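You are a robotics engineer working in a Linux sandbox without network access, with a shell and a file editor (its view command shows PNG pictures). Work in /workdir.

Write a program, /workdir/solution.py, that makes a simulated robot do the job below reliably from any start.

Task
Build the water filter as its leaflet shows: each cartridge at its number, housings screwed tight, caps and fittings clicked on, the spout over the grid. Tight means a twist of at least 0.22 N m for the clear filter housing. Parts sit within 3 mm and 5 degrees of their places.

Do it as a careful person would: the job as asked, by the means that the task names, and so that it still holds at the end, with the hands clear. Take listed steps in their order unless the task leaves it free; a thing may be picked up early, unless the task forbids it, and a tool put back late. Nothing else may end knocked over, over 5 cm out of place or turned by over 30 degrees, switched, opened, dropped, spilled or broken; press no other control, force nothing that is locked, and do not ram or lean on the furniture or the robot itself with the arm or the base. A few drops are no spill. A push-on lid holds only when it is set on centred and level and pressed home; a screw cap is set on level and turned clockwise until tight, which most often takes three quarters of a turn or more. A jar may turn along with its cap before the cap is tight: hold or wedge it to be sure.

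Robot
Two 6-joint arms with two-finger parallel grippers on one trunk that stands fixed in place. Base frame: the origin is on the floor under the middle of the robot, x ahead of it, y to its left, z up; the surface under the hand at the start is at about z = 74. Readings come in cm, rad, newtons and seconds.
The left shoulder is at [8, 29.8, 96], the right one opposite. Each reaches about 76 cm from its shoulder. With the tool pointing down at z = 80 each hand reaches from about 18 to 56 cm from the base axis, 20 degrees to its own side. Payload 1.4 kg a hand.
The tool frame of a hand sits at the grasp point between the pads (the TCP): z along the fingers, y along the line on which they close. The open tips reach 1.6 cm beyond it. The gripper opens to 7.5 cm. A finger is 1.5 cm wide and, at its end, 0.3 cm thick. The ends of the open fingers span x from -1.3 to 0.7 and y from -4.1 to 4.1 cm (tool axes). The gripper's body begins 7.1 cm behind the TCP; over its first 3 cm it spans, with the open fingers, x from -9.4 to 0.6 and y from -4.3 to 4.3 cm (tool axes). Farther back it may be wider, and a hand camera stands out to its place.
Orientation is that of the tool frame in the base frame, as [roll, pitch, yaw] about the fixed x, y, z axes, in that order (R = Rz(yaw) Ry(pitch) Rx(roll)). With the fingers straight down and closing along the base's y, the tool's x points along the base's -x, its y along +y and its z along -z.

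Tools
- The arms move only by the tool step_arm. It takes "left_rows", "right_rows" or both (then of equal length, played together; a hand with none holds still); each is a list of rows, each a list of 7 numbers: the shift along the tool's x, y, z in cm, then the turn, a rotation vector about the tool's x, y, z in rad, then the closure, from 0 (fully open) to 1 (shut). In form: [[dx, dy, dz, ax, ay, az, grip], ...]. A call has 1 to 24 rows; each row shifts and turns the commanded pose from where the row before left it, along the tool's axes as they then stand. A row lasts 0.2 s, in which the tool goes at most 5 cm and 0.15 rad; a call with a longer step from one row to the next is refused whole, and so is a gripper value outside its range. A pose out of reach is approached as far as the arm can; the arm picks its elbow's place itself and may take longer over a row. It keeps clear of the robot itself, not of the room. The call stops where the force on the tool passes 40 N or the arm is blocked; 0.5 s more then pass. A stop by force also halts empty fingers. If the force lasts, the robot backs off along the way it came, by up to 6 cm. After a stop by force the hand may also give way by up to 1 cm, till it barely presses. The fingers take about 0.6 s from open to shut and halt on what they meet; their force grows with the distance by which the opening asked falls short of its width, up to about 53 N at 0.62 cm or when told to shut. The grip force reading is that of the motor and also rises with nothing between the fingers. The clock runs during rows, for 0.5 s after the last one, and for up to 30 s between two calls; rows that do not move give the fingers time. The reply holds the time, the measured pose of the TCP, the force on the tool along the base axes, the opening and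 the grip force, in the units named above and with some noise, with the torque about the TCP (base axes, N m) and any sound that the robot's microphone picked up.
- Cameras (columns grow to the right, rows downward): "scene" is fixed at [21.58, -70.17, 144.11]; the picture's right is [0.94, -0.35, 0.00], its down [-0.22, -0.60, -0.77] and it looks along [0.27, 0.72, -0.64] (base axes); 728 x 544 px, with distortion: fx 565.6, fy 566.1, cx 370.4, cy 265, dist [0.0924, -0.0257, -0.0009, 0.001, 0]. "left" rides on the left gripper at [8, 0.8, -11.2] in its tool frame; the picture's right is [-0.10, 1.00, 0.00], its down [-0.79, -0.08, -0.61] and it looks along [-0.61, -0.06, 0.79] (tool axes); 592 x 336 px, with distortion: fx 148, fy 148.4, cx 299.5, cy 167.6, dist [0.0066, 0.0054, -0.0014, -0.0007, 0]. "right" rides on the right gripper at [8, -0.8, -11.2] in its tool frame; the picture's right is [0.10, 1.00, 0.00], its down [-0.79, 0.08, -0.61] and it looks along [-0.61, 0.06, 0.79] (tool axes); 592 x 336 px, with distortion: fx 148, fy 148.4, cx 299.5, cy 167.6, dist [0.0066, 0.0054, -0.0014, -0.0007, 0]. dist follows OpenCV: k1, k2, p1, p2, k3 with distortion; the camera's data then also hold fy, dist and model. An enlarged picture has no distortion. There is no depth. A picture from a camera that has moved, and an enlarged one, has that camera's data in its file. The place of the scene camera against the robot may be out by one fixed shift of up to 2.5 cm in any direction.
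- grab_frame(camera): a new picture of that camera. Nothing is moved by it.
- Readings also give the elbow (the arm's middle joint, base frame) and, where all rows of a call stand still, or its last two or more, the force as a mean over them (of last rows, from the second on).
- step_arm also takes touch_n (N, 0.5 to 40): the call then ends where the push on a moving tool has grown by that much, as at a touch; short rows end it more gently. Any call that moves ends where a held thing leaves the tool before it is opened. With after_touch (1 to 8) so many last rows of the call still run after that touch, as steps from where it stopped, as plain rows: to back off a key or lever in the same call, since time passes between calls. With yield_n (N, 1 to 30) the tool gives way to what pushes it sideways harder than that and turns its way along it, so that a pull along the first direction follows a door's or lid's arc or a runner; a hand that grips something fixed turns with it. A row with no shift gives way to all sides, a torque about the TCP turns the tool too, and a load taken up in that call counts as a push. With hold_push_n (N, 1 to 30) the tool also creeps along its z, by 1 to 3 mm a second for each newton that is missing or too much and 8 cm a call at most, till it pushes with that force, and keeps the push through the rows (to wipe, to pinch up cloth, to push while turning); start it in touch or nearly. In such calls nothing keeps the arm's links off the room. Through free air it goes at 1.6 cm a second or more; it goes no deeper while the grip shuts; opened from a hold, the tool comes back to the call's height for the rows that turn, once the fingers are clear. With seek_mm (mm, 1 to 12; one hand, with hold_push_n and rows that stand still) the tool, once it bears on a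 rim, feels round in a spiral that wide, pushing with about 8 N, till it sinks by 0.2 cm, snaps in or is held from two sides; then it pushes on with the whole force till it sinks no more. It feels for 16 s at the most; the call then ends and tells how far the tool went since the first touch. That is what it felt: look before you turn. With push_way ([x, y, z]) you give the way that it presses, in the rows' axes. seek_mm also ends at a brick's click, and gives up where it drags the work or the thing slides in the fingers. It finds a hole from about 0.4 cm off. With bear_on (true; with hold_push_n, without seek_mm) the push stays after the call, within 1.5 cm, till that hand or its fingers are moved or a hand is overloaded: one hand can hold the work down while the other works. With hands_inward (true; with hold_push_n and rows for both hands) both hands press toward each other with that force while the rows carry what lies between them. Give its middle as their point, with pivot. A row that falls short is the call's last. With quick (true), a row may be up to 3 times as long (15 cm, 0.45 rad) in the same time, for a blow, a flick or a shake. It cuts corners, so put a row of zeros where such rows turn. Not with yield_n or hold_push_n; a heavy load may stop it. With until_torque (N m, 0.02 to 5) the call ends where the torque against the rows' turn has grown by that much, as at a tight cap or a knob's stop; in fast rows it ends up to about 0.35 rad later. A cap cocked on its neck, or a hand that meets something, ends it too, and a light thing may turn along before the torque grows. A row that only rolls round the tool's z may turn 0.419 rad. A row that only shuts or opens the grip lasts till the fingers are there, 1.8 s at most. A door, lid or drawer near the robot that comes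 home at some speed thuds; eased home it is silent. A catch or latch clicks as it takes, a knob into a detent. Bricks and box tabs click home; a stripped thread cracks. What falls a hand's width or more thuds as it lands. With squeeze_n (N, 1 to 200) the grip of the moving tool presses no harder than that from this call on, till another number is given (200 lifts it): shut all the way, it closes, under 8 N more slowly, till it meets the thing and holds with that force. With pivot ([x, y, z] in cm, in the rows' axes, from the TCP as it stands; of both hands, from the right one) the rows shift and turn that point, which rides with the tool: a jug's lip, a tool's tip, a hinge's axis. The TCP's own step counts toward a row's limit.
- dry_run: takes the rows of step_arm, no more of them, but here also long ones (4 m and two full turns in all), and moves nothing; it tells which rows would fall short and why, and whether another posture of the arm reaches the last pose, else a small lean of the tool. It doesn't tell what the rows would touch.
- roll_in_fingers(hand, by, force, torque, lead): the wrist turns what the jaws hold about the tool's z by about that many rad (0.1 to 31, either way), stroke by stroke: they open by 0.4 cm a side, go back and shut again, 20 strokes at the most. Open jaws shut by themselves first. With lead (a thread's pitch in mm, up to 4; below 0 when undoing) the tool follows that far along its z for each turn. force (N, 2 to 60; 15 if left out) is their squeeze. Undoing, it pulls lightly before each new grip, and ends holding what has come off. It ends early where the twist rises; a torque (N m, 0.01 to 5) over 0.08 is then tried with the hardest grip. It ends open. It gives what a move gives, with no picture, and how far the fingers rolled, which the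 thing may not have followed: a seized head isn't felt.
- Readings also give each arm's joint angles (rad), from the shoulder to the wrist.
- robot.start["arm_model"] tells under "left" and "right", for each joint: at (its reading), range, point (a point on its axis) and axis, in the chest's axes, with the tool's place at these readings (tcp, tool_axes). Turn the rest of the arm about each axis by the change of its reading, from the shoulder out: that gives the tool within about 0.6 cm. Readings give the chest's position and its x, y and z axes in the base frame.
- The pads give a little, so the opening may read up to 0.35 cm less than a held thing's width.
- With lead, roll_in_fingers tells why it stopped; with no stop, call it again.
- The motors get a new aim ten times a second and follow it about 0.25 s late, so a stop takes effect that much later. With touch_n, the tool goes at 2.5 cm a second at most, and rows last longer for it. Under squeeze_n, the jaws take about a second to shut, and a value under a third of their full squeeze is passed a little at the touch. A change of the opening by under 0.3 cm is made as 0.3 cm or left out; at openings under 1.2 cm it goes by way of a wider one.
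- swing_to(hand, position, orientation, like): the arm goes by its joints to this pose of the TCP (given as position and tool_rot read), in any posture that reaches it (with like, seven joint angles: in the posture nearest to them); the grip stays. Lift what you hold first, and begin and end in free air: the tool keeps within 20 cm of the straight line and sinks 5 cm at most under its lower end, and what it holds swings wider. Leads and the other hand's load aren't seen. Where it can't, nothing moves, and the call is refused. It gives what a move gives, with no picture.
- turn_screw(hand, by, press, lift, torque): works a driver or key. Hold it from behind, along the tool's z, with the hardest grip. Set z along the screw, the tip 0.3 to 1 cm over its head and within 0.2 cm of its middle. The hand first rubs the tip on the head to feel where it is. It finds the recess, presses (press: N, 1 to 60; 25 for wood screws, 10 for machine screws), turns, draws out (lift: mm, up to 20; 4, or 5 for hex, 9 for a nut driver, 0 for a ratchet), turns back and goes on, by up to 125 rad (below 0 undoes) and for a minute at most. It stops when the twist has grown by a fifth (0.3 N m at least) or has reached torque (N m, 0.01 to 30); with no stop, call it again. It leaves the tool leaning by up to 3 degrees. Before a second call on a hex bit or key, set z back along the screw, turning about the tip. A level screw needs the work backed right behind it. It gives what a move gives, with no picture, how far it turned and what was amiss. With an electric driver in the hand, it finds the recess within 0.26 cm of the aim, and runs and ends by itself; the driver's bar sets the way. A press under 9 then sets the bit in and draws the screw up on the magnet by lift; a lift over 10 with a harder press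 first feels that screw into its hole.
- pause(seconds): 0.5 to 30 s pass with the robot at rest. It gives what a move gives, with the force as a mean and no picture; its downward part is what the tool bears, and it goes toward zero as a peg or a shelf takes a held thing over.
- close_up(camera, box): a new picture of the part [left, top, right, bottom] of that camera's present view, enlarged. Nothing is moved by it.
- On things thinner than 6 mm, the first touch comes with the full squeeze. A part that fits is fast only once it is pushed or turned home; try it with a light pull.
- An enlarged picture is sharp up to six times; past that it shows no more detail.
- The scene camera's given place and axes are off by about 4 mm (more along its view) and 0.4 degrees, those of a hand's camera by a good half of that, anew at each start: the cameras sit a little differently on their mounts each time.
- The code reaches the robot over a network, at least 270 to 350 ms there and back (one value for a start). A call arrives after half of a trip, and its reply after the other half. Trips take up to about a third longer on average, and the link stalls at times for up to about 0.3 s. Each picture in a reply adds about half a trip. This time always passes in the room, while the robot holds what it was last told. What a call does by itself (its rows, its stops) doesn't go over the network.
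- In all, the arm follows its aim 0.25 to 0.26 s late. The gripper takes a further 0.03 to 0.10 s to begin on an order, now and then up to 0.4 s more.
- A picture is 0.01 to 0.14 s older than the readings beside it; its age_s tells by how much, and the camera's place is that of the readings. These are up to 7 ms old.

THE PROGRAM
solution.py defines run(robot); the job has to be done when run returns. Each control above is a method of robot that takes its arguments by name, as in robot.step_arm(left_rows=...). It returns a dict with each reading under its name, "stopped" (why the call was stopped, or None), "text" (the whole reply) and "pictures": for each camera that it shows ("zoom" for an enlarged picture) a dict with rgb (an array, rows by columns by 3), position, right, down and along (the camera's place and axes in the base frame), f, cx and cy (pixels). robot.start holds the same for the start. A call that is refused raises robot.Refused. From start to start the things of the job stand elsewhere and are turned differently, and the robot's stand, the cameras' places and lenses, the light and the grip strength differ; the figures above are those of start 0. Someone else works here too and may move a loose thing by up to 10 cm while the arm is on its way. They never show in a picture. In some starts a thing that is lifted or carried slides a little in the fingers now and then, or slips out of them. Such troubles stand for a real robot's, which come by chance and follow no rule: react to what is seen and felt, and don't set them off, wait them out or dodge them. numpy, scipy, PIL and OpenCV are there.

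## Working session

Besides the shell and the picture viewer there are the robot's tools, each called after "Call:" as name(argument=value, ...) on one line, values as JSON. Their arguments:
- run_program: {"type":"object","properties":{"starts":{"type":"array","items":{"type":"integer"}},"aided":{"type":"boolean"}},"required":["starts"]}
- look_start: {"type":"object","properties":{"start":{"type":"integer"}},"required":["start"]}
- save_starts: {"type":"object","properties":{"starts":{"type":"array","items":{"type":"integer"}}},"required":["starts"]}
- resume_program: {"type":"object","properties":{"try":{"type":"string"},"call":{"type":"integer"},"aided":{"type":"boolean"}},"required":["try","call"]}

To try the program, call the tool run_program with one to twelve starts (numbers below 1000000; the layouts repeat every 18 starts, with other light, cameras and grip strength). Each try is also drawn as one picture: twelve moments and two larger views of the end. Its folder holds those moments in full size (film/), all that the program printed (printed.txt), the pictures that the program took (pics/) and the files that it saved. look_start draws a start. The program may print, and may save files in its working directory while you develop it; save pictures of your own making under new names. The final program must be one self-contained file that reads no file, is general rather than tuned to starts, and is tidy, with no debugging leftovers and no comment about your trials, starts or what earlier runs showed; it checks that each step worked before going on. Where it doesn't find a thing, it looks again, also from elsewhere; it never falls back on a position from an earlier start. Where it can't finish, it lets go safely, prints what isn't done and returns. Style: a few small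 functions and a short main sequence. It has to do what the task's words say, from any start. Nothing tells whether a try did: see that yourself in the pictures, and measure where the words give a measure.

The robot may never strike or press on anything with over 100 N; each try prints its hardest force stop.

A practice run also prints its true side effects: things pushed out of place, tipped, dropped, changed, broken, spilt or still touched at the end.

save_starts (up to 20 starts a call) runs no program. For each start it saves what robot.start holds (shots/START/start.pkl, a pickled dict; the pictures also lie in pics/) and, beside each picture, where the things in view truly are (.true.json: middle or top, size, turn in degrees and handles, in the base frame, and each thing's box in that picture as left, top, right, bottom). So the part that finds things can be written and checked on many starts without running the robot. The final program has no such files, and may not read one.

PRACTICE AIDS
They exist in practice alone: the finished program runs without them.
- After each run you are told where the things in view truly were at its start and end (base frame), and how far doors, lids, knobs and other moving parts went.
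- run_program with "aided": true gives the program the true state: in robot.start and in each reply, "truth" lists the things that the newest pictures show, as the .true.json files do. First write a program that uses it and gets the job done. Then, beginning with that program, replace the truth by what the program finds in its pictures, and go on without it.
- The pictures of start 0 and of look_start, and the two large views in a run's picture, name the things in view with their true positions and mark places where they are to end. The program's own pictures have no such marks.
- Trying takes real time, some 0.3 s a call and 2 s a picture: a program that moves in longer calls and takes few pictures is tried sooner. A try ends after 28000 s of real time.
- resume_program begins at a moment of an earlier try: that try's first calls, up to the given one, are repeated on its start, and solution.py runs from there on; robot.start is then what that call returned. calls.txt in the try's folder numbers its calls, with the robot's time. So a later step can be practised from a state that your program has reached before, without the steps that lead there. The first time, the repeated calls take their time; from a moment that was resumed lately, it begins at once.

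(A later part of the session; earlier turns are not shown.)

Call:
run_program(starts=[52,51,38])

```text
start 52: the program ran to its end; ended at 965 s after 419 calls; force stops 0; side effects: none; picture: runs/035_start52/film.png
truly, at the start (base frame, cm): red seal ring middle [64.5, -12.5, 76.0], turned -101.0 degrees; white filter cartridge middle [39.2, 21.0, 79.1], turned -74.0 degrees; red seal ring middle [62.9, -20.7, 76.0], turned -101.0 degrees; black filter cartridge middle [44.8, 43.2, 79.1], turned 150.0 degrees; red seal ring middle [61.3, -29.0, 76.0], turned -101.0 degrees; orange filter cartridge middle [49.5, 25.7, 79.1], turned 157.0 degrees; grey drip dish middle [37.7, -11.2, 74.8], turned -39.0 degrees; steel drip grid middle [36.8, -30.4, 75.1], turned 52.0 degrees; blue end cap middle [33.8, 13.7, 74.7], turned -26.0 degrees; clear filter housing middle [62.7, 26.0, 76.9], turned -175.0 degrees; blue end cap middle [35.6, 27.3, 74.7], turned 52.0 degrees; clear filter housing middle [61.5, 34.5, 79.8], turned -90.0 degrees; blue end cap middle [42.1, 32.4, 74.7], turned -58.0 degrees; clear filter housing middle [58.1, 45.0, 76.9], turned -32.0 degrees; curved spout middle [47.2, -21.2, 75.2], turned -11.0 degrees; black flow knob middle [49.9, -32.2, 75.2], turned -105.0 degrees
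truly, at the end (base frame, cm): red seal ring middle [57.5, 15.5, 77.6], turned 140.0 degrees; white filter cartridge middle [39.2, 21.0, 79.1], turned -74.0 degrees; red seal ring middle [36.2, -20.3, 74.2], turned -112.0 degrees; black filter cartridge middle [44.8, 43.2, 79.1], turned 149.0 degrees; red seal ring middle [57.5, 6.7, 77.6], turned -100.0 degrees; orange filter cartridge middle [49.5, 25.7, 79.1], turned 157.0 degrees; grey drip dish middle [37.7, -11.2, 74.8], turned -39.0 degrees; steel drip grid middle [36.8, -30.4, 75.1], turned 52.0 degrees; blue end cap middle [33.8, 13.7, 74.7], turned -26.0 degrees; clear filter housing middle [36.7, 43.0, 76.9], turned 179.0 degrees; blue end cap middle [35.6, 27.3, 74.7], turned 52.0 degrees; clear filter housing middle [61.5, 34.5, 79.8], turned -90.0 degrees; blue end cap middle [42.1, 32.4, 74.7], turned -58.0 degrees; clear filter housing middle [58.1, 45.0, 76.9], turned -32.0 degrees; curved spout middle [47.2, -21.2, 75.2], turned -11.0 degrees; black flow knob middle [49.9, -32.2, 75.2], turned -105.0 degrees
ring: there is no way to hold it
ring: there is no way to hold it
ring: there is no way to hold it
ring: there is no way to hold it
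ring: there is no way to hold it
ring: there is no way to hold it
ring: there is no way to hold it
ring: it does not get to its seat
ring: it does not get to its seat

start 51: the program ran to its end; ended at 2683 s after 1316 calls; force stops 0; side effects: none; picture: runs/035_start51/film.png
truly, at the start (base frame, cm): red seal ring middle [62.1, -18.5, 76.0], turned -90.0 degrees; white filter cartridge middle [47.0, 27.3, 79.1], turned 1.0 degrees; red seal ring middle [62.1, -26.9, 76.0], turned -90.0 degrees; black filter cartridge middle [53.2, 32.5, 79.1], turned 33.0 degrees; red seal ring middle [62.2, -35.3, 76.0], turned -90.0 degrees; orange filter cartridge middle [53.1, 24.4, 79.1], turned 62.0 degrees; grey drip dish middle [37.3, -19.6, 74.8], turned -24.0 degrees; steel drip grid middle [47.9, -35.9, 75.1], turned -44.0 degrees; blue end cap middle [35.0, 15.1, 74.7], turned 13.0 degrees; clear filter housing middle [63.3, 21.3, 76.9], turned 16.0 degrees; blue end cap middle [35.6, 25.5, 74.7], turned -22.0 degrees; clear filter housing middle [65.8, 29.5, 76.9], turned 129.0 degrees; blue end cap middle [40.0, 31.4, 74.7], turned -99.0 degrees; clear filter housing middle [66.9, 42.4, 76.9], turned -48.0 degrees; curved spout middle [48.3, -21.1, 75.7], turned 96.0 degrees; black flow knob middle [36.2, -32.5, 75.2], turned 81.0 degrees
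truly, at the end (base frame, cm): red seal ring middle [57.5, 10.3, 77.6], turned -133.0 degrees; white filter cartridge middle [57.6, 10.3, 82.5], turned -18.0 degrees; red seal ring middle [57.2, -7.2, 77.6], turned -111.0 degrees; black filter cartridge middle [57.5, 1.6, 82.5], turned 3.0 degrees; red seal ring middle [57.4, 1.5, 77.6], turned -16.0 degrees; orange filter cartridge middle [57.3, -7.2, 82.5], turned 41.0 degrees; grey drip dish middle [48.8, 4.8, 78.2], turned -91.0 degrees; steel drip grid middle [48.9, 4.8, 78.9], turned 89.0 degrees; blue end cap middle [57.5, 1.6, 87.6], turned -31.0 degrees; clear filter housing middle [57.6, 10.4, 83.7], turned -79.0 degrees; blue end cap middle [57.6, 10.3, 87.6], turned -24.0 degrees; clear filter housing middle [57.4, 1.6, 83.7], turned -41.0 degrees; blue end cap middle [57.3, -7.2, 87.6], turned -125.0 degrees; clear filter housing middle [57.2, -7.2, 83.7], turned -72.0 degrees; curved spout middle [48.9, 9.1, 84.0], turned -92.0 degrees; black flow knob middle [48.7, -3.4, 78.6], turned 130.0 degrees
ring: there is no way to hold it
cap: it is not seen where it should be
spout: it has not clicked
spout: it has not clicked
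The water filter is built.

start 38: the program ran to its end; ended at 2471 s after 1183 calls; force stops 1, the hardest at 40 N; side effects: none; picture: runs/035_start38/film.png
truly, at the start (base frame, cm): red seal ring middle [60.8, -13.8, 76.0], turned -89.0 degrees; white filter cartridge middle [49.6, 33.5, 79.1], turned -84.0 degrees; red seal ring middle [60.9, -22.2, 76.0], turned -89.0 degrees; black filter cartridge middle [46.6, 42.2, 79.1], turned -19.0 degrees; red seal ring middle [61.1, -30.6, 76.0], turned -89.0 degrees; orange filter cartridge middle [43.1, 24.4, 79.1], turned -99.0 degrees; grey drip dish middle [35.9, -1.0, 74.8], turned -91.0 degrees; steel drip grid middle [40.8, -29.3, 75.1], turned -83.0 degrees; blue end cap middle [35.4, 22.0, 74.7], turned 84.0 degrees; clear filter housing middle [61.5, 25.7, 79.8], turned -90.0 degrees; blue end cap middle [36.9, 35.2, 74.7], turned 114.0 degrees; clear filter housing middle [60.9, 33.5, 76.9], turned 100.0 degrees; blue end cap middle [36.6, 41.3, 74.7], turned 31.0 degrees; clear filter housing middle [64.5, 43.5, 76.9], turned -177.0 degrees; curved spout middle [47.1, -11.3, 75.9], turned -110.0 degrees; black flow knob middle [50.4, -26.9, 75.2], turned 79.0 degrees
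truly, at the end (base frame, cm): red seal ring middle [57.6, 15.5, 77.6], turned -112.0 degrees; white filter cartridge middle [57.6, 15.4, 82.5], turned -103.0 degrees; red seal ring middle [57.6, 6.6, 77.6], turned -121.0 degrees; black filter cartridge middle [57.6, 6.6, 82.5], turned -60.0 degrees; red seal ring middle [57.6, -2.2, 77.6], turned -11.0 degrees; orange filter cartridge middle [57.6, -2.2, 82.5], turned -119.0 degrees; grey drip dish middle [48.9, 9.6, 78.2], turned -90.0 degrees; steel drip grid middle [48.9, 9.5, 78.9], turned 90.0 degrees; blue end cap middle [57.6, 15.4, 87.6], turned 89.0 degrees; clear filter housing middle [57.6, 15.4, 83.7], turned 77.0 degrees; blue end cap middle [57.6, 6.6, 87.6], turned 84.0 degrees; clear filter housing middle [57.6, 6.6, 83.7], turned -31.0 degrees; blue end cap middle [57.6, -2.2, 87.6], turned 31.0 degrees; clear filter housing middle [57.6, -2.2, 83.7], turned -14.0 degrees; curved spout middle [49.1, 13.9, 84.0], turned -88.0 degrees; black flow knob middle [49.0, 1.4, 78.6], turned 122.0 degrees
spout: it has not clicked
spout: it has not clicked
The water filter is built.
```

```bash
cd /workdir; cat dev/tr.sh; bash dev/tr.sh 035_start52 200
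```

```text
grep -E "^==|SETBACK|plan|turn|swivel|push|misfit|down|grasp| at |room|tamp|stock.* 0\.[0-3]" /workdir/runs/$1/trace.txt | cut -c1-${2:-120}
  stock leaflet [78. 13. 88.] up 1.0 0.75 0.39
  stock elbow [38.  7. 75.] up 0.03 0.66 0.66
  room housing 3.5 inf
  plan left 13.91 3.46 station lean 43.0 43.0 w 5.6
   at [-4.6  -0.84 -2.15] 
   grasp 5.62 5.6
== 0 ring 0 c 91 t 248.4
  plan right 11.14 3.58 station lean 42.0 42.0 w 0.5
   at [ 2.69  1.72 -0.04] 
   grasp 0.5 0.5
!! SETBACK there is no way to hold it c 117
== 0 ring 1 c 123 t 338.9
  plan right 10.51 2.72 station lean 35.0 35.0 w 0.5
   at [-0.19  0.59  0.23] 
   grasp 0.5 0.5
!! SETBACK there is no way to hold it c 143
== 0 ring 2 c 148 t 407.5
!! SETBACK there is no way to hold it c 152
== 0 ring 3 c 157 t 434.3
  plan left 8.43 6.39  lean 1.0 0.0 w 0.5
   at [-0.88 -0.9  -1.2 ] 
   grasp 0.43 0.5
  misfit [0.36 0.1  0.03 0.  ]
== 1 ring 0 c 195 t 495.0
!! SETBACK there is no way to hold it c 195
== 1 ring 1 c 201 t 514.6
  plan right 5.25 2.55  lean 42.0 42.0 w 0.5
   at [-0.14 -0.8  -0.74] 
   grasp 0.52 0.5
  misfit [0.26 0.27 0.05 0.  ]
== 2 ring 0 c 229 t 557.5
!! SETBACK there is no way to hold it c 229
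== 2 ring 1 c 235 t 578.2
!! SETBACK there is no way to hold it c 235
== 2 ring 2 c 240 t 591.2
!! SETBACK there is no way to hold it c 240
== 2 ring 3 c 245 t 603.5
  plan right 13.8 6.69 station lean 0.0 0.0 w 0.5
   at [ 1.3   0.68 -1.35] 
   grasp 0.49 0.5
  plan right 13.74 6.65 station lean 0.0 0.0 w 0.5
   at [ 1.18 -0.57 -1.36] 
   grasp 0.43 0.5
  plan right 13.69 6.58 station lean 0.0 0.0 w 0.5
   at [ 0.38 -0.96 -1.8 ] 
   grasp 0.43 0.5
  plan right 13.89 6.78 station lean 0.0 0.0 w 0.5
   at [ 2.12  0.54 -0.78] 
   grasp 0.47 0.5
  plan right 13.62 6.51 station lean 0.0 0.0 w 0.5
   at [ 1.67  0.18 -1.39] 
   grasp 0.49 0.5
!! SETBACK it does not get to its seat c 325
== 2 ring 4 c 330 t 777.7
  plan right 13.93 6.84 station lean 0.0 0.0 w 0.5
   at [ 2.34 -0.64 -0.99] 
   grasp 0.45 0.5
  plan right 13.58 6.48 station lean 0.0 0.0 w 0.5
   at [ 0.71 -0.82 -1.88] 
   grasp 0.45 0.5
  plan right 13.8 6.7 station lean 0.0 0.0 w 0.5
   at [ 1.46  0.2  -1.03] 
   grasp 0.45 0.5
  plan right 13.63 6.54 station lean 0.0 0.0 w 0.5
   at [ 1.07 -0.05 -1.41] 
   grasp 0.47 0.5
  plan right 13.77 6.67 station lean 0.0 0.0 w 0.5
   at [ 1.45 -0.12 -1.54] 
   grasp 0.49 0.5
!! SETBACK it does not get to its seat c 414
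== 2 ring 5 c 419 t 963.2
```

View /workdir/runs/035_start52/film.png

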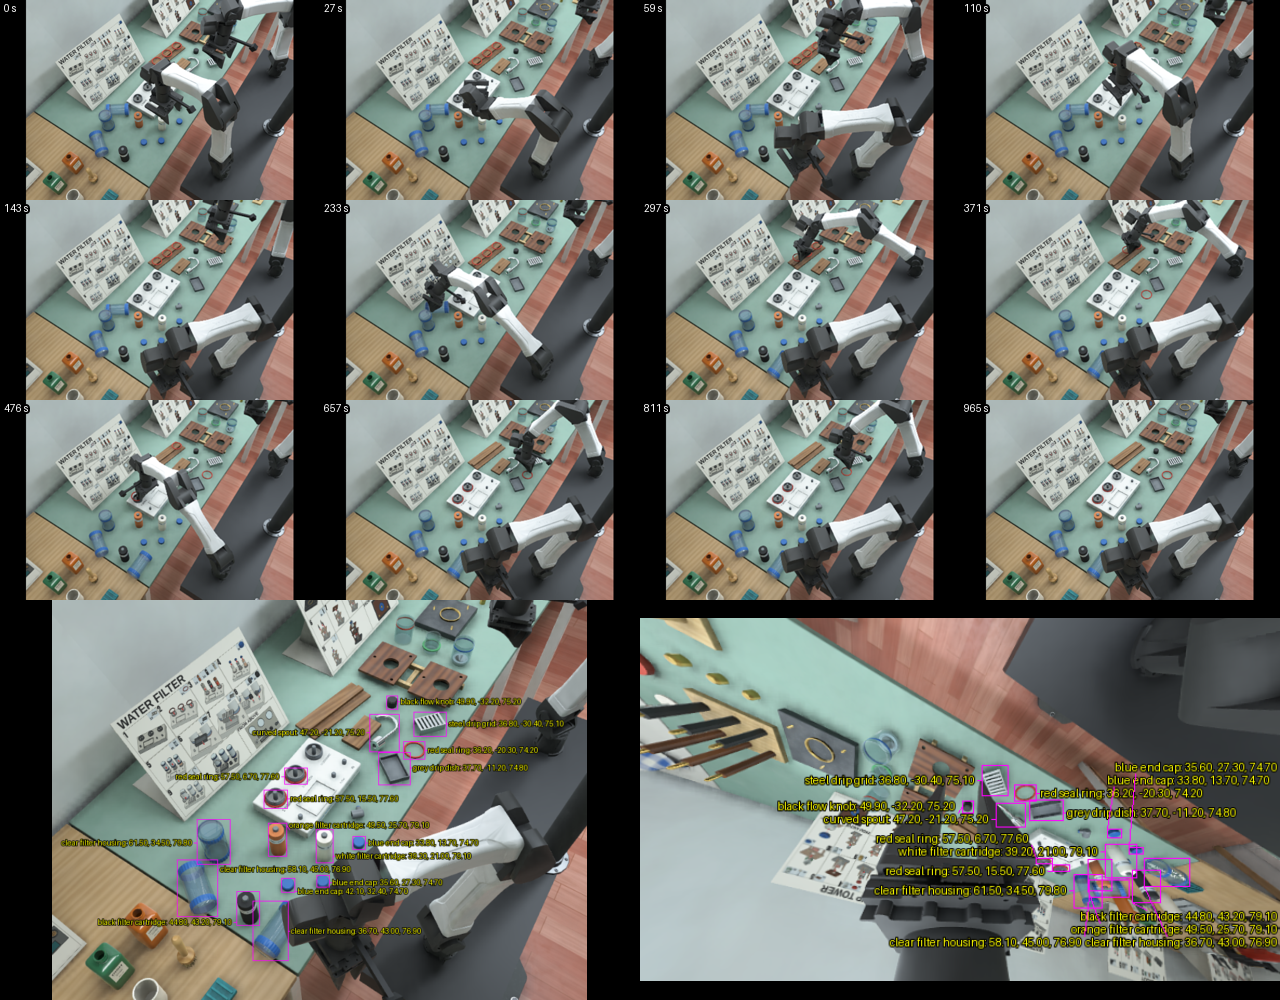

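```bash
cd /workdir/src; cat h_planning.py i_job.py
```

```text
# ---------------------------------------------------------------- keeping clear

def gripper_balls():
    """Balls that fill the gripper: centre, radius with a margin, and the side of the finger that each rides on."""
    balls = [(x, y, -8.6, 1.5, 0) for x in (-7.9, -5.6, -3.2, -.9) for y in (-3.1, -1, 1, 3.1)]
    balls += [(-4.4, 0, -12, 3.2, 0), (-4.4, 0, -15.5, 4, 0), (-4.4, 0, -19.5, 4.5, 0),
              (1.5, 0, -13, 1.4, 0), (5, 0, -13, 1.4, 0), (8.6, .5, -12, 2, 0), (8.6, -.5, -12, 2, 0)]
    for z in (1.4, .7, -.1, -1, -2, -3.1, -4.3, -5.6):
        back, thick = (np.interp(-z, -FINGER_SECTIONS[:, 0], FINGER_SECTIONS[:, i]) for i in (1, 2))
        balls += [(x, side * thick / 2, z, thick / 2, side) for side in (-1, 1)
                  for x in np.linspace(back + thick / 2, .63 - thick / 2, 3 if z > -.5 else 5)]
    balls = np.array(balls)
    return balls[:, :3], balls[:, 3] + .03 * norm(balls[:, :3] - (0, 0, 1.4), axis=1), balls[:, 4]


BALLS, BALL_RADII, BALL_SIDES = gripper_balls()
SLACK = 1.3  # by how much the fingers open wider than the thing between them


def gaps(points, radii, bodies, floor=TABLE):
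    """For each set of balls, its distance from the table and the bodies, up to 3 cm."""
    flat, radii = points.reshape(-1, 3), np.broadcast_to(radii, points.shape[:-1]).ravel()
    gap = np.minimum(flat[:, 2] - floor - radii, 3)
    for body in bodies:
        corners = apply(body.frame, body.shape.skin)
        near = np.flatnonzero(flat[:, 2] - radii < corners[:, 2].max() + 3.5)
        near = near[norm(flat[near] - body.middle, axis=1) - radii[near] < body.shape.radius + 3]
        gap[near] = np.minimum(gap[near], body.shape.distance(apply(inv(body.frame), flat[near])) - radii[near])
    return gap.reshape(points.shape[:-1]).min(-1)


def clearance(tools, openings, bodies, floor=TABLE):
    """The gripper's distance from the table and the bodies at these poses."""
    balls = BALLS + np.multiply.outer(np.multiply.outer(openings, BALL_SIDES / 2), (0, 1, 0))
    return gaps(apply(tools, balls), BALL_RADII, bodies, floor)


def freedom(arm, tools, openings, bodies):
    """The clearance, counting the trunk too, which the arm keeps off by its own readings."""
    read = forward(arm.side, arm.solve(tools) - arm.offsets)
    return np.minimum(clearance(tools, openings, bodies), clearance(read, openings, [TRUNK], -np.inf))


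def backed(tools, distance=4):
    """The poses from which the open fingers come to these: up and back."""
    return pose(distance * unit(UP - tools[..., :3, 2])) @ tools


def travel(arm, tool, bodies, speed=1.):
    """Moves to a pose, as high over the bodies as the hand and its load need."""
    ends, paths = np.array([arm.tool, tool]), []
    for height in ends[:, 2, 3].max() + np.array([0, 3, 6, 10, 14, 19, 25]):
        tops, low = arm.solve(raised(ends, height - ends[:, 2, 3])), LOW + arm.offsets + .06
        tops += np.outer(np.maximum(low[2] - tops[:, 2], 0), (0, -.5, 1, -.5, 0, 0))
        corners = [arm.joints, *np.clip(tops, low, HIGH + arm.offsets - .06), arm.solve(tool)]
        path = np.vstack([np.linspace(a, b, 13)[1:] for a, b in zip(corners, corners[1:])])
        tools = arm.place(path)
        gap = freedom(arm, tools, arm.opening, bodies)
        if arm.part:
            gap = np.minimum(gap, gaps(apply(tools @ arm.load, arm.part.shape.skin), .3, bodies))
        away = [norm(tools[:, :3, 3] - end[:3, 3], axis=1) for end in ends]
        needed = np.minimum(np.minimum(gap[0] + .15 * away[0], gap[-1] + .15 * away[1]) - .3, 2.5)
        paths.append((min((gap - needed).min(), 0), -height, ndimage.uniform_filter1d(path, 3, 0, mode='nearest')))
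        if paths[-1][0] == 0:
            break
    path = np.vstack([max(paths, key=lambda option: option[:2])[2][:-1], corners[-1]])
    if arm.follow(path, speed) or arm.miss(tool) > 3:
        raise Setback('the arm did not get there')


def viewpoints(arm, point, bodies, count):
    """Tool poses from which the camera has a free, close view of a point, from ways far apart."""
    ways = unit(RANDOM.normal(size=(3000, 3)) * (1, 1, .3) + 1.2 * UP)
    eyes = point + ways * RANDOM.uniform(21, 32, (len(ways), 1))
    turns = np.cross(UP, -ways)
    turns = unit(turns) * np.arccos(-ways[:, 2:])
    cameras = pose(eyes, turns) @ spin('z', RANDOM.uniform(-PI, PI, len(ways))) @ spin('x', -.45)
    tools = cameras @ inv(arm.mount)
    good = np.flatnonzero((arm.room(arm.solve(tools)) > .1) & (ways[:, 2] > .55))
    good = good[freedom(arm, tools[good], FULL_OPENING, bodies) > 2.5]
    hidden = np.any([body.hides(eyes[good], point + 1.5 * UP, .5) for body in bodies], 0)
    chosen, last = [], arm.joints
    while len(chosen) < count and len(good):
        apart = np.min([np.ones(len(good))] + [norm(ways[good] - ways[i], axis=1) for i in chosen], 0)
        cost = .5 * norm(arm.solve(tools[good]) - last, axis=1) + 3 * hidden + norm(eyes[good] - point, axis=1) / 20
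        chosen.append(good[(cost - 4 * np.minimum(apart, .7)).argmin()])
        last = arm.solve(tools[chosen[-1]])
    return tools[chosen]


# ---------------------------------------------------------------- choosing grasps

def tool_costs(arm, tools, widths, bodies, lift, among=True, leeway=0.):
    """How awkward these tool poses are for taking or leaving a thing; infinite where they can't be used.

    among: which of them to rate; leeway: how much of the margins round the gripper may be used up.
    """
    costs = np.full(tools.shape[:-2], np.inf)
    index = np.flatnonzero(np.broadcast_to(among, costs.shape))
    tools, widths = tools.reshape(-1, 4, 4)[index], np.broadcast_to(widths, costs.shape).flat[index]
    openings = np.minimum(widths + SLACK, FULL_OPENING)
    stops = tools, backed(tools), raised(tools, lift)
    room = np.min([arm.room(arm.solve(stop)) for stop in stops], 0)
    gap = np.where(room > .04 - leeway / 10, 3., -9.)
    gap[gap > 0] = clearance(tools[gap > 0], openings[gap > 0], [])
    for stop, opening in zip((*stops, tools), (openings, openings, openings, widths)):
        open_yet = gap > -leeway
        if open_yet.any():
            gap[open_yet] = np.minimum(gap[open_yet], freedom(arm, stop[open_yet], opening[open_yet], bodies))
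    awkward = (3 * np.maximum(1 - gap / .7, 0) ** 2 + 3 * np.maximum(1 - room / .35, 0) ** 2
               + (1 + tools[:, 2, 2]) + abs(tools[:, 2, 1]) + abs(arm.solve(tools)[:, 5]) / 5
               + norm(tools[:, :2, 3] - (6, 30 * arm.side), axis=1) / 30
               + sum(1.5 * (norm((tools - tool)[:, :3, :3], axis=(1, 2)) < .4) for tool in arm.mishaps))
    costs.flat[index] = np.where(gap > -leeway, awkward, np.inf)
    return costs


@cache
class Grasps:
    """The ways to hold a kind of thing: the tool's pose in its frame, the width held and a cost."""

    def __init__(self, kind):
        tilts = np.radians(np.arange(-133, 134, 7))
        rows = [(pinch @ spin('y', PI + tilt) @ pose(-depth * UP), width, cost + .3 * depth)
                for pinch, width, cost in PINCHES[kind] for tilt in tilts for depth in (1.1, .4)[:1 + (width > .6)]]
        frames, widths, costs = map(np.array, zip(*rows))
        self.kind, self.itself = kind, [Body(kind, pose())]
        fits = clearance(frames, widths + 1, self.itself, -np.inf) > .2
        self.frames, self.widths, self.costs = frames[fits], widths[fits], costs[fits]

    def rate(self, arms, frames, bodies, lift, among=(True, True), leeway=0.):
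        """The costs of the grasps on the thing at these poses, by arm, pose and grasp."""
        tools = frames[:, None] @ self.frames
        costs = np.array([tool_costs(arm, tools, self.widths, bodies, lift, only, leeway) for arm, only in zip(arms, among)])
        at, index = np.nonzero(np.isfinite(costs).any(0))
        for way in (2, 4):
            coming = inv(frames)[at] @ backed(tools[at, index], way)
            snags = clearance(coming, self.widths[index] + SLACK, self.itself, -np.inf) < .1
            costs[:, at[snags], index[snags]] = np.inf
        return costs


class Hold:
    """How a thing is to be held: by which arm, with the tool at which pose in its frame, and across what width."""

    def __init__(self, arm, grasps, turn, index):
        self.arm, self.grasp, self.width = arm, grasps.kind.twins[turn] @ grasps.frames[index], grasps.widths[index]


def cheapest(costs):
    if not np.isfinite(costs.min()):
        raise Setback('there is no way to hold it')
    return np.unravel_index(costs.argmin(), costs.shape)


def plan_turn(arms, part, angle, bodies, leeway):
    """A hold from above on an upright part, and how much of a turn about its axis can be made in that hold."""
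    grasps, costs = Grasps(part.shape), [np.zeros(2)]
    angles = np.linspace(0, angle, int(abs(angle) / .26) + 2)
    for frame in part.frame @ spin('z', angles):
        costs.append(grasps.rate(arms, frame @ part.shape.twins, bodies, 0, np.isfinite(costs[-1]), leeway))
    costs = np.maximum.accumulate(costs[1:])[1:] + grasps.costs + 4 * (1 + grasps.frames[:, 2, 2])
    length, arm, turn, index = cheapest((costs.T + 2 * len(costs) / np.arange(1, len(angles))).T)
    say('  turn', arms[arm].name, np.degrees(angles[length + 1]), 'of', np.degrees(angle), 'cost', costs[length, arm, turn, index], 'lean', np.degrees(np.arccos(-grasps.frames[index][2, 2])), grasps.frames[index][2, 3])  # dev
    return Hold(arms[arm], grasps, turn, index), angles[length + 1]


def taking_costs(arms, part, bodies, leeway=0.):
    """The costs of the grasps on a loose part, by arm, turn and grasp; one that seems sunk is set on the table."""
    grasps, sunk = Grasps(part.shape), TABLE - apply(part.frame, part.shape.points)[:, 2].min()
    frames = raised(part.frame, sunk * (sunk > -.6)) @ part.shape.twins
    return grasps.rate(arms, frames, bodies, 3, leeway=leeway) + grasps.costs


def plan_carry(arms, part, goals, lift, bodies, later, table, leeway):
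    """The first hold of the cheapest way to take a part to one of its goals, and the station to leave it at, if any.

    With bodies that come later, it has to wait at a station that is clear of those.
    """
    grasps, twins = Grasps(part.shape), part.shape.twins
    taking, bodies = taking_costs(arms, part, bodies, leeway), [*bodies, *later]
    first, last = taking.min(1), grasps.rate(arms, goals, bodies, lift, leeway=leeway).min(1)
    direct = last[None] + (np.inf if later else 0)
    ends, totals, rated = [None], first + direct, []
    for among, enough in ((np.isfinite(first) | np.isfinite(last), 9), ((True, True), 21)):
        if totals.min() < enough:
            break
        ends += stations(part.shape, table, bodies)
        rated += [grasps.rate(arms, frame @ twins, bodies, 3, among).min(1) for frame in ends[len(totals):]]
        costs, onward = np.array(rated), np.full(len(rated), np.inf)
        for _ in range(3):
            holding = np.minimum(last, (costs + onward[:, None, None]).min(0)) + grasps.costs
            onward = 2 + (costs + holding).min((1, 2))
        totals = first + np.vstack([direct, costs + onward[:, None, None]])
    end, arm, index = cheapest(totals)
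    say('  plan', arms[arm].name, totals.min(), first[arm, index], 'station' if end else '', 'lean', *(np.degrees(np.arccos(np.clip(-(f @ grasps.frames[index])[2, 2], -1, 1))).round() for f in (part.frame, ends[end] if end else goals[0])), 'w', grasps.widths[index])  # dev
    return Hold(arms[arm], grasps, taking[arm, :, index].argmin(), index), ends[end]
# ---------------------------------------------------------------- the job

def round_pinches(*levels, turns=(0,)):
    return [(pose(height * UP, turn * UP), width, cost) for height, width, cost in levels for turn in turns]


PINCHES = {  # a frame between the pads, whose y is the line on which they close; the width; a cost
    RING: [(pose((0, 2.7, .3), turn * UP), .5, 0) for turn in (0, PI)],
    **{kind: round_pinches((8.2, 3.8, 0), (6.5, 3.8, .3)) for kind in CARTRIDGES},
    CAP: round_pinches((.85, 3, 0)),
    HOUSING: round_pinches((9.8, 5.76, 0), (7.8, 5.6, .5), (5.8, 5.6, 1)),
    DISH: [(pose((0, y, 1.1), PI / 2 * UP), 5.55, abs(y) / 4) for y in (-2, 0, 2)]
    + [(pose((0, y, 1.1)), .22, 1.5) for y in (-4.14, 4.14)],
    GRID: [(pose((0, y, 1.9), PI / 2 * UP), 4.7, abs(y) / 4) for y in (-2, 0, 2)],
    KNOB: round_pinches((1.4, 3, 0)),
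    ELBOW: [(pose((0, -.62, 2.12), (turn + off) * UP), 3.44, .3) for turn in (0, PI) for off in (-.2, 0, .2)]
    + [(pose(1.52 * UP, (turn, 0, 0)), 3.05, .5) for turn in (PI / 2, -PI / 2)]
    + round_pinches((1.9, 2.2, 0), turns=(PI / 2, -PI / 2)) + round_pinches((.8, 2.2, .5), turns=circle(12)),
    SPOUT: round_pinches((1.8, 3.34, 0), (4.8, .96, 1), (7.5, .96, 1.8), turns=circle(24))}
SWIVELS = {ELBOW: range(-165, 180, 15), SPOUT: range(-165, 50, 15)}  # the turns in which these may be set on, in degrees
SURROUNDINGS = Shape(*(Solid('black', block(length, width, -BASE_HEIGHT, top, at)) for length, width, top, at in (
    (70, 20, 16, (0, 59, 0)), (34, 18, -.5, (-3, -52.5, 0)), (20, 18, 16, (25, -52.5, 0)), (70, 10, 12, (0, -66.5, 0)))))
FRONT_EDGE = -21.5  # how far before the base's middle the table surely reaches
STOCK = [LEAFLET, CARTRIDGES[2], RING_RACK, SPOUT_RACK, *[CAP] * 3, *[HOUSING] * 3, CARTRIDGES[1], CARTRIDGES[0],
         GRID, DISH, KNOB, SPOUT, ELBOW, *[RING] * 3]  # all loose things, those that are easily found first


class Step:
    """A step of the leaflet: a part and its seat on the base.

    heights: where it is lined up on its way down; drop: how far over the seat it is let go; fastening: 'tamp',
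    'click', 'screw' or None; proud, within: how high it may seem to stand before and after it is made fast.
    """

    def __init__(self, kind, at, heights, drop=0., fastening=None, proud=.3, within=.3):
        self.kind, self.seat, self.heights, self.drop = kind, pose(at), heights, drop
        self.fastening, self.proud, self.within = fastening, proud, within
        self.turns = spin('z', np.radians(SWIVELS[kind])) if kind in SWIVELS else kind.twins


STEPS = [*[Step(RING, neck, [0], 2.25, 'tamp', 2.4) for neck in NECKS],
         *[Step(kind, neck, [3.4]) for kind, neck in zip(CARTRIDGES, NECKS)],
         *[Step(CAP, (x, y, 9.6), [1.15], 0, 'click', .4, .2) for x, y, _ in NECKS],
         *[Step(HOUSING, (x, y, .57), [10.2, .7], .8, 'screw', 1.35, .35) for x, y, _ in NECKS],
         Step(DISH, DISH_FRAME, [.8], proud=.3, within=.25), Step(GRID, (*DISH_FRAME[:2], .4), [1.3], .3, proud=.75),
         *[Step(kind, stub, [1.6], .2, 'click', .9, .25)
           for kind, stub in ((ELBOW, ELBOW_STUB), (KNOB, KNOB_STUB), (SPOUT, SPOUT_STUB))]]


def stations(kind, table, bodies):
    """Some free places on the table where a thing may be set down to be taken anew; table is the base's first pose."""
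    spots = table @ pose([(x, y, -BASE_HEIGHT) for x in range(-20, 12, 3) for y in range(-36, 37, 3)])
    spots = spots[gaps(spots[:, None, :3, 3] + 4 * UP, 0, bodies) > 2.9]
    frames = spots[:, None, None] @ spin('z', circle(12))[:, None] @ kind.rests[:2 if kind is SPOUT else None]
    frames = RANDOM.permutation(frames.reshape(-1, 4, 4))[:1500]
    points = apply(frames, kind.skin)
    free = (gaps(points, 0, bodies, -np.inf) > 2) & (apply(inv(table), points)[..., 0].min(1) > FRONT_EDGE)
    return list(frames[free][:80])
```

```bash
cd /workdir/src; cat j_bench.py k_handling.py
```

```text
# ---------------------------------------------------------------- knowing where things are

class Part(Body):
    """A loose thing; sure tells whether it has been seen from close by where it is now."""
    sure = False


class Bench:
    """The arms and cameras, the base with all that is built onto it, and the loose things."""

    def __init__(self, robot):
        self.arms, self.scene = [Arm(robot, 'left'), Arm(robot, 'right')], SceneCamera(robot)
        self.arm, self.base, self.table, self.loose, self.stock = self.arms[0], None, None, [], list(STOCK)

    def set_up(self):
        """Calibrates the arms and the scene camera on the base, and finds all loose things."""
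        self.table = calibrate(self.arms)
        self.base = Body(BASE, self.table)
        for arm in self.arms:
            arm.parked = min(map(arm.aside, (.6, .9, 1.2, 1.5)), key=lambda tool: self.shade(arm, tool))
            arm.follow([arm.solve(arm.parked)])
        seen = find_base(self.scene, SCENE_VIEW, self.base, 2, self.limbs())
        if seen is not None:
            self.scene.camera = self.base.frame @ inv(seen) @ self.scene.camera
        self.take_stock()

    def shade(self, arm, tool):
        """The share of the base that an arm at this pose hides from the scene camera."""
        points, eye = apply(self.base.frame, BASE.skin), self.scene.camera[:3, 3]
        return np.any([body.hides(points, eye, 1.5) for body in arm.limbs(arm.solve(tool))], 0).mean()

    def limbs(self, without=None):
        return [body for arm in self.arms if arm is not without for body in (*arm.hand()[:2], *arm.limbs(arm.joints))]

    def bodies(self, without=None):
        return [self.base, *(part for part in self.loose if part is not without)]

    def obstacles(self, without=None):
        return [*self.bodies(without), Body(SURROUNDINGS, self.table)]

    def use(self, arm):
        """Makes this the working arm; the other one gets out of its way."""
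        if arm is not self.arm:
            self.move(self.arm.parked)
        self.arm = arm

    def move(self, tool, speed=1.):
        travel(self.arm, tool, self.obstacles(self.arm.part), speed)

    def take_stock(self, ghosts=()):
        """Finds all loose things in pictures of the whole table; ghosts are things that were not really there."""
        views = []
        for arm in sorted(self.arms, key=lambda arm: arm is not self.arm):
            self.use(arm)
            for x, y in ((6, -6), (-14, -6), (-14, 12), (8, 14), (10, 30), (-2, 40), (-16, 32)):
                self.move(arm.overlook(*self.table[:2, 3] + (x, y * arm.side) + RANDOM.uniform(-2, 2, 2)))
                views.append(arm.picture(TABLE_VIEW))
        self.loose = list(map(Part, self.stock, find_all(self.stock, views, self.base, ghosts)))

    def track_base(self):
        """Notices when the base has been moved."""
        seen = find_base(self.scene, SCENE_VIEW, self.base, 10, self.limbs() + self.loose)
        if seen is not None and abs(seen[2, 3] - self.base.frame[2, 3]) < 2:
            self.move_base(level(seen, TABLE + BASE_HEIGHT))

    def move_base(self, seen, point=(0, 0, 0)):
        """Gives the base a new pose, levelled about a point; the loose parts that stand on it go along."""
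        frame = level(seen, 0)
        frame = pose(point - apply(frame @ inv(seen), [point])[0]) @ frame
        for part in self.loose:
            if part is not self.arm.part and over_base(self.base.frame, [part.frame[:3, 3]]):
                part.frame = frame @ inv(self.base.frame) @ part.frame
        self.base.frame = frame

    def attach(self, part, seat):
        """Makes a finished part a piece of the base's shape."""
        local = seat if len(part.shape.twins) > 2 else level(inv(self.base.frame) @ part.frame, seat[2, 3])
        solids = [Solid('steel', GRID.points)] if part.shape is GRID else part.shape.solids
        self.base.shape = Shape(*self.base.shape.solids, *(solid.moved(local) for solid in solids))
        self.loose.remove(part)
        self.stock.remove(part.shape)


def inspect(bench, part):
    """Finds a part near where it was last seen, from two close views; tells whether it is there."""
    bench.use(min(bench.arms, key=lambda arm: abs(part.middle[1] - 30 * arm.side) - 8 * (arm is bench.arm)))
    for _ in range(2):
        views, middle = [], part.middle
        for tool in viewpoints(bench.arm, middle, bench.obstacles(part), 2):
            bench.move(tool)
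            views.append(bench.arm.zoom(apply(part.frame, part.shape.skin), 2.5))
        fit = find(part.shape, views, bench.bodies(part), middle[:2], part.shape.radius + 2.5)
        trace('inspect', fit, views, part.shape, part.frame)  # dev
        part.sure = fit.support > .3 and fit.overlap > .25
        part.frame = fit.frame if part.sure else part.frame
        if norm(part.middle - middle) < 2:
            break
    return part.sure


def refine(arm, views, part, shift, *likely):
    """Corrects the pose of a part that is in the arm's fingers, or else stands off its pose by about this shift.

    likely: pairs of a rise and a spread to be tried first; a later one has to fit clearly better.
    """
    wobble, fits = part.shape.wobble, []
    spread = (doubt(inv(part.frame) @ arm.tool, .15, .05) if arm.part else
              doubt(inv(part.frame) @ pose(part.middle), (shift, shift, shift + 3 * wobble), (wobble, wobble, .04)))
    for rise, spread in (*likely, (0, spread), (0, 3 * spread)):
        fits.append(locate(views, part.shape, raised(part.frame, rise), spread))
        if fits[-1].support > .65:
            break
    fit = next(fit for fit in fits if fit.support * fit.found >= .8 * max(fit.support * fit.found for fit in fits))
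    trace(f'part{fits.index(fit)}/{len(fits)}', fit, views, part.shape, part.frame)  # dev
    part.sure = fit.support > .35
    if not part.sure:
        raise Setback('it is not seen where it should be')
    part.frame = fit.frame
    arm.update_load()


def glance(bench, part):
    """Corrects the pose of a part that is in or near the hand, by that hand's camera."""
    arm = bench.arm
    arm.update_part()
    refine(arm, [arm.zoom(apply(part.frame, part.shape.skin), 1.5, bench.bodies(part))], part, .35)


def sight(bench, camera, part):
    """A view of a part near the base, and the pose in which that camera shows the base, or None."""
    base, foot = bench.base, part.frame[:3, 3]
    blockers = bench.bodies(part)[1:] + bench.limbs(camera)
    around = block(9, 9, -np.clip(foot[2] - base.frame[2, 3], 0, 5), 0, foot)
    views = [camera.zoom(np.vstack([apply(part.frame, part.shape.skin), around]), 0, blockers)]
    if camera is bench.arm:
        with suppress(Setback):
            views.append(camera.zoom(apply(base.frame, base.shape.skin), 0, blockers))
    among = [view.among([part]) for view in views]
    for shift in (.35, 1.2):
        spread = doubt(inv(base.frame) @ pose(foot), shift, (.006, .006, shift / 20))
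        fit = locate(among, base.shape, base.frame, spread)
        if fit.support < .7:
            fit = locate(among, base.shape, fit.frame, spread * .2 / shift)
        trace(f'base by {camera.name}', fit, among, base.shape, base.frame)  # dev
        if fit.support > .48 and fit.found > 100:
            return views[0].among([Body(base.shape, fit.frame)]), fit.frame
    return views[0].among([base]), None


def second_views(bench, part, base):
    """Views of a part by the scene camera and the idle hand's, each placed so that it shows the base at this pose."""
    for camera in (bench.scene, *(arm for arm in bench.arms if arm is not bench.arm)):
        wide = camera.view(camera.lens, bench.bodies(part) + bench.limbs(camera))
        if len(wide.outline(part.shape, part.frame)[0]) >= 15:
            view, seen = sight(bench, camera, part)
            if seen is not None:
                view.camera, view.blockers[-1].frame = base @ inv(seen) @ view.camera, base
                yield view


def look_at_base(bench, part):
    """Corrects the base's pose near a part, as the working arm has to take it; gives the view and what it showed."""
    view, seen = sight(bench, bench.arm, part)
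    if seen is not None:
        bench.move_base(seen, part.frame[:3, 3])
    return view, seen


def observe(bench, part, *likely):
    """Corrects the poses of the base and of a part near it, as the working arm has to take them."""
    arm = bench.arm
    arm.update_part()
    view, seen = look_at_base(bench, part)
    if seen is not None:
        others = second_views(bench, part, seen)
        return refine(arm, [view, *islice(others, 1 + (part.shape is SPOUT))], part, .15, *likely)
    views = list(second_views(bench, part, bench.base.frame))
    if not (views and arm.part):
        raise Setback('the base is not seen where it should be')
    refine(arm, [view], part, .15)
    fit = locate(views, part.shape, part.frame, doubt(inv(part.frame) @ pose(part.middle), (.6, .6, .25), .005))
    trace('part by others', fit, views, part.shape, part.frame)  # dev
    if fit.support < .3:
        raise Setback('it is not seen over the base')
    bench.move_base(pose((part.frame - fit.frame)[:3, 3]) @ bench.base.frame)


def misturn(bench, part, step):
    """The turn about the upright that would set a part its proper way."""
    turns = inv(level(part.frame, 0)) @ bench.base.frame @ step.kind.twins
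    return min(log(turns)[:, 5], key=abs) * (len(turns) < 3)


def misfit(bench, part, step):
    """How far a part is from its seat: sideways, in the height of its foot, by its lean and by its turn."""
    local = inv(bench.base.frame @ step.seat) @ part.frame
    lean = np.arccos(min(local[2, 2], 1))
    return norm(local[:2, 3]), abs(local[2, 3]) + lean * step.kind.high[0], lean, abs(misturn(bench, part, step))


def is_seated(bench, part, step):
    """Whether a part is down on its seat, though maybe not yet fast."""
    return np.less(misfit(bench, part, step)[:2], (.4, step.proud + .05)).all()


def check(bench, part, step):
    """Looks at a part that should be on its seat; tells whether it is."""
    part.frame = level(part.frame, 0)
    part.frame[:, 3] = (bench.base.frame @ step.seat)[:, 3]
    upright, hanging = doubt(pose(), (.05, .05, .3), (.004, .004, .05)), doubt(pose(), (.12, .12, .2), (.2, .2, .05))
    observe(bench, part, (0, upright), *[(.85, hanging)] * (step.kind is RING))
    say('  misfit', np.array(misfit(bench, part, step)) * (10, 10, 57.3, 57.3))  # dev
    return np.less(misfit(bench, part, step), (.28, step.within, .075, .06)).all()
# ---------------------------------------------------------------- handling

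def approach(bench, part, hold):
    """Brings the open fingers round a part."""
    arm = hold.arm
    bench.use(arm)
    arm.grip(hold.width + SLACK)
    bench.move(backed(part.frame @ hold.grasp))
    glance(bench, part)
    arm.reach(part.frame @ hold.grasp, touch_n=18)
    say('   at', log(inv(part.frame @ hold.grasp) @ arm.tool)[:3] * 10, (arm.reply['stopped'] or '')[:70])  # dev
    if arm.miss(part.frame @ hold.grasp) > .7:
        raise Setback('the fingers did not get round it')


def grasp(arm, part, width, squeeze=200):
    arm.grip(0, min(squeeze, 30) if part.shape is RING else squeeze)
    say('   grasp', arm.opening, width)  # dev
    if not max(width - .45, width / 2) < arm.opening < width + .4:
        part.sure = False
        raise Setback('the fingers did not close on it')
    arm.part, arm.width, arm.origin = part, width, arm.tool
    arm.update_load()


def let_go(arm):
    """Opens the fingers and backs them off."""
    arm.update_part()
    wanted = min(arm.opening + SLACK, FULL_OPENING)
    arm.part = None
    arm.grip(wanted)
    if arm.opening < wanted - .4:
        arm.line(raised(arm.tool, 1.5), .3, touch_n=12)
        arm.grip(wanted)
    arm.line(backed(arm.tool), touch_n=18)


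def put_down(bench, tool):
    """Sets the load down with the tool at about this pose."""
    arm, part = bench.arm, bench.arm.part
    bench.move(raised(tool, 2.5), .8)
    arm.settle(raised(tool, -.5))
    let_go(arm)
    part.sure = False


def best_turn(bench, frames, lift, inertia):
    """Of these poses of the load, the one that is easiest for the arm."""
    arm = bench.arm
    tools = frames @ inv(arm.load)
    costs = tool_costs(arm, tools, arm.width - .4, bench.obstacles(arm.part), lift, leeway=.7)
    return frames[cheapest(costs + inertia * norm(arm.solve(tools) - arm.joints, axis=1))]


def line_up(bench, places, height, from_above=True):
    """Brings the load upright and centred to a height over a place on the base, given in all turns that will do."""
    arm, part = bench.arm, bench.arm.part
    for attempt, rise in list(enumerate((2, 0, 0, 0, 0, 0)))[not from_above:]:
        goal = best_turn(bench, bench.base.frame @ places, height + 2, 2 if attempt else .2)
        tool = raised(goal, height + rise) @ inv(arm.load)
        if arm.miss(raised(tool, (arm.tool - tool)[2, 3])) > 1.5:
            bench.move(tool, .8)
        elif arm.reach(tool, touch_n=16):
            raise Setback('it has met something')
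        local = inv(bench.base.frame) @ goal
        observe(bench, part)
        off = log(inv(raised(bench.base.frame @ local, height)) @ part.frame)
        say('   off', rise, off[:3] * 10, np.degrees(off[3:]).round(1), 'c', arm.robot.n)  # dev
        askew = max(norm(off[3:5]) / 2, abs(off[5]) * (len(places) == 2))
        if rise == 0 and max(norm(off[:2]) / .3, abs(off[2]) / .3, askew / .022) < .9 + attempt / 6:
            return arm.centre((bench.base.frame @ local)[:3, 3])
    raise Setback('it can\'t be lined up')


def lower(bench, place, height, within):
    """Lowers the load to a height over a place on the base; tells whether it got within so much of that."""
    arm, part = bench.arm, bench.arm.part
    arm.update_part()
    arm.settle(raised(arm.tool, (bench.base.frame @ place - part.frame)[2, 3] + height))
    observe(bench, part)
    say('   down', height, (part.frame - bench.base.frame @ place)[:3, 3] * 10, np.degrees(np.arccos(part.frame[2, 2])).round(1), arm.reply[arm.name + '_ft_force'], 'c', arm.robot.n)  # dev
    return (part.frame - bench.base.frame @ place)[2, 3] < height + within


def set_on(bench, places, step):
    """Lines the load up over a place on the base and lowers it; where it lands on a rim, tries again, also beside."""
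    *first, last = step.heights
    for height in first:
        line_up(bench, places, height)
    for tap, shift in enumerate(pose([(0, 0, 0)] * 2 + list(lathe((.25, 0), sides=5)))):
        line_up(bench, shift @ places, last, tap == 0)
        if step.kind is RING:
            return
        entered = last < 1.5 or lower(bench, places[0], last - 1, .35)
        if entered and lower(bench, places[0], -.3, step.proud - step.drop + .3):
            return
        bench.arm.line(raised(bench.arm.tool, last + 1))
    raise Setback('it does not go in')


def carry(bench, part, step, leeway, later=()):
    """Takes a part to its seat, where it ends held; or to a station, from where it can be taken better."""
    places = raised(step.seat, step.drop) @ step.turns
    hold, station = plan_carry(bench.arms, part, bench.base.frame @ places, step.heights[0] + 2,
                               bench.obstacles(part), later, bench.table, leeway)
    arm = hold.arm
    approach(bench, part, hold)
    grasp(arm, part, hold.width)
    if arm.line(raised(arm.tool, 3), touch_n=18):
        raise Setback('it did not come free')
    glance(bench, part)
    if station is not None:
        return put_down(bench, best_turn(bench, station @ part.shape.twins, 3, .2) @ inv(arm.load))
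    if step.kind is RING:
        places = raised(step.seat, NECK_HEIGHT + .3 - apply(inv(arm.load), FINGERTIP)[:, 2].min()) @ step.turns
    set_on(bench, places, step)


def tamp(bench, part, step, leeway):
    """Lets a ring fall over its neck; if it already hangs on that, presses its high side down with the shut fingers."""
    if bench.arm.part:
        return let_go(bench.arm)
    high = np.r_[-unit((inv(bench.base.frame) @ part.frame)[:2, 2]), 0]
    turns = (spin('z', circle(24))[:, None] @ spin('y', PI) @ spin('x', np.linspace(-.9, .9, 13))).reshape(-1, 4, 4)
    tools = step.seat @ pose(2.7 * high + 2.4 * UP) @ turns @ pose(-np.mean(FINGERTIP, 0))
    outward = turns[:, :3, 0] @ high
    costs = [tool_costs(arm, bench.base.frame @ tools, 0, bench.obstacles(part), 3, leeway=leeway) + (arm is not bench.arm)
             for arm in bench.arms]
    side, index = cheapest(np.array(costs) + 3 * turns[:, 2, 2] + outward / 2 - outward ** 2)
    arm = bench.arms[side]
    bench.use(arm)
    arm.grip(0)
    bench.move(raised(bench.base.frame @ tools[index], 2))
    look_at_base(bench, part)
    for beyond in (0, .3):
        arm.reach(bench.base.frame @ pose(beyond * high) @ tools[index])
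        arm.line(raised(arm.tool, -1.5), .3)
        tip = apply(inv(bench.base.frame @ step.seat) @ arm.tool, FINGERTIP).mean(0); say('   tamp', arm.name, 'r,z', np.array([tip @ high, tip[2]]), arm.reply[arm.name + '_ft_force'], 'out', outward[index], 'lean', np.degrees(np.arccos(-turns[index, 2, 2])))  # dev
    arm.line(raised(arm.tool, 4))


def swivel(bench, part, step, leeway):
    """Takes a part on its seat from above and turns it toward its proper way; tells whether it has got there."""
    if bench.arm.part:
        let_go(bench.arm)
        observe(bench, part)
    hold, most = plan_turn(bench.arms, part, misturn(bench, part, step), bench.obstacles(part), leeway)
    arm = hold.arm
    approach(bench, part, hold)
    grasp(arm, part, hold.width)
    for _ in range(4):
        observe(bench, part)
        angle = misturn(bench, part, step)
        say('   swivel', np.degrees(angle), 'foot', (inv(bench.base.frame @ step.seat) @ part.frame)[:3, 3] * 10, 'lean', np.degrees(np.arccos(part.frame[2, 2])), arm.reply[arm.name + '_ft_force'], arm.reply[arm.name + '_ft_torque'], 'c', arm.robot.n)  # dev
        if abs(angle) < .025:
            break
        partly, axis = abs(angle) > abs(most) + .15, pose(part.frame[:3, 3])
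        turns = spin('z', np.linspace(0, most if partly else angle, 9)[1:])
        if arm.follow(arm.solve(axis @ turns @ inv(axis) @ arm.tool), .5, until_torque=.6):
            raise Setback('it does not turn')
        if partly:
            return False
    return True


def click(bench, part, step, leeway):
    """Turns a part on its seat the right way and presses it home."""
    if len(part.shape.twins) == 1 or not bench.arm.part:
        if not any(swivel(bench, part, step, leeway) for _ in range(5)):
            raise Setback('it does not get the right way round')
    force = bench.arm.push(30 + 25 * leeway)
    let_go(bench.arm)
    if not (any(arm.snapped for arm in bench.arms) or (leeway > .15 and force > 24)):
        raise Setback('it has not clicked')


def screw(bench, part, step, leeway):
    """Screws a housing on, stroke by stroke, until it bears well over the twist asked for."""
    if bench.arm.part:
        let_go(bench.arm)
        observe(bench, part)
    part.frame = bench.base.frame @ raised(step.seat, .4)
    hold, angle = plan_turn(bench.arms, part, -2.6, bench.obstacles(part), leeway)
    arm, turns = hold.arm, spin('z', np.linspace(0, angle, 13)) @ hold.grasp
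    bench.use(arm)
    arm.grip(hold.width + SLACK)
    bench.move(backed(part.frame @ hold.grasp))
    for stroke in range(int(28 / -angle) + 2):
        if stroke % 3 == 0:
            look_at_base(bench, part)
        if arm.miss(part.frame @ hold.grasp) > .3:
            arm.reach(part.frame @ hold.grasp, touch_n=18)
        grasp(arm, part, hold.width, 25)
        reached = 0
        for _ in range(3):
            stopped = arm.follow(arm.solve(part.frame @ turns[reached + 1:]), until_torque=.3, **arm.bearing(5))
            torque = arm.twist(part.frame, .09) if stopped else 0
            say('   turned', (stopped or '')[:30], torque, arm.reply[arm.name + '_ft_force'], 'c', arm.robot.n)  # dev
            if torque > .4:
                return let_go(arm)
            reached = np.argmin([arm.miss(tool) for tool in part.frame @ turns])
            if reached > 8:
                break
        arm.part = None
        arm.grip(hold.width + SLACK)
        arm.follow(arm.solve(part.frame @ turns[reached::-1]), 1.2)
    raise Setback('it does not get tight')
```

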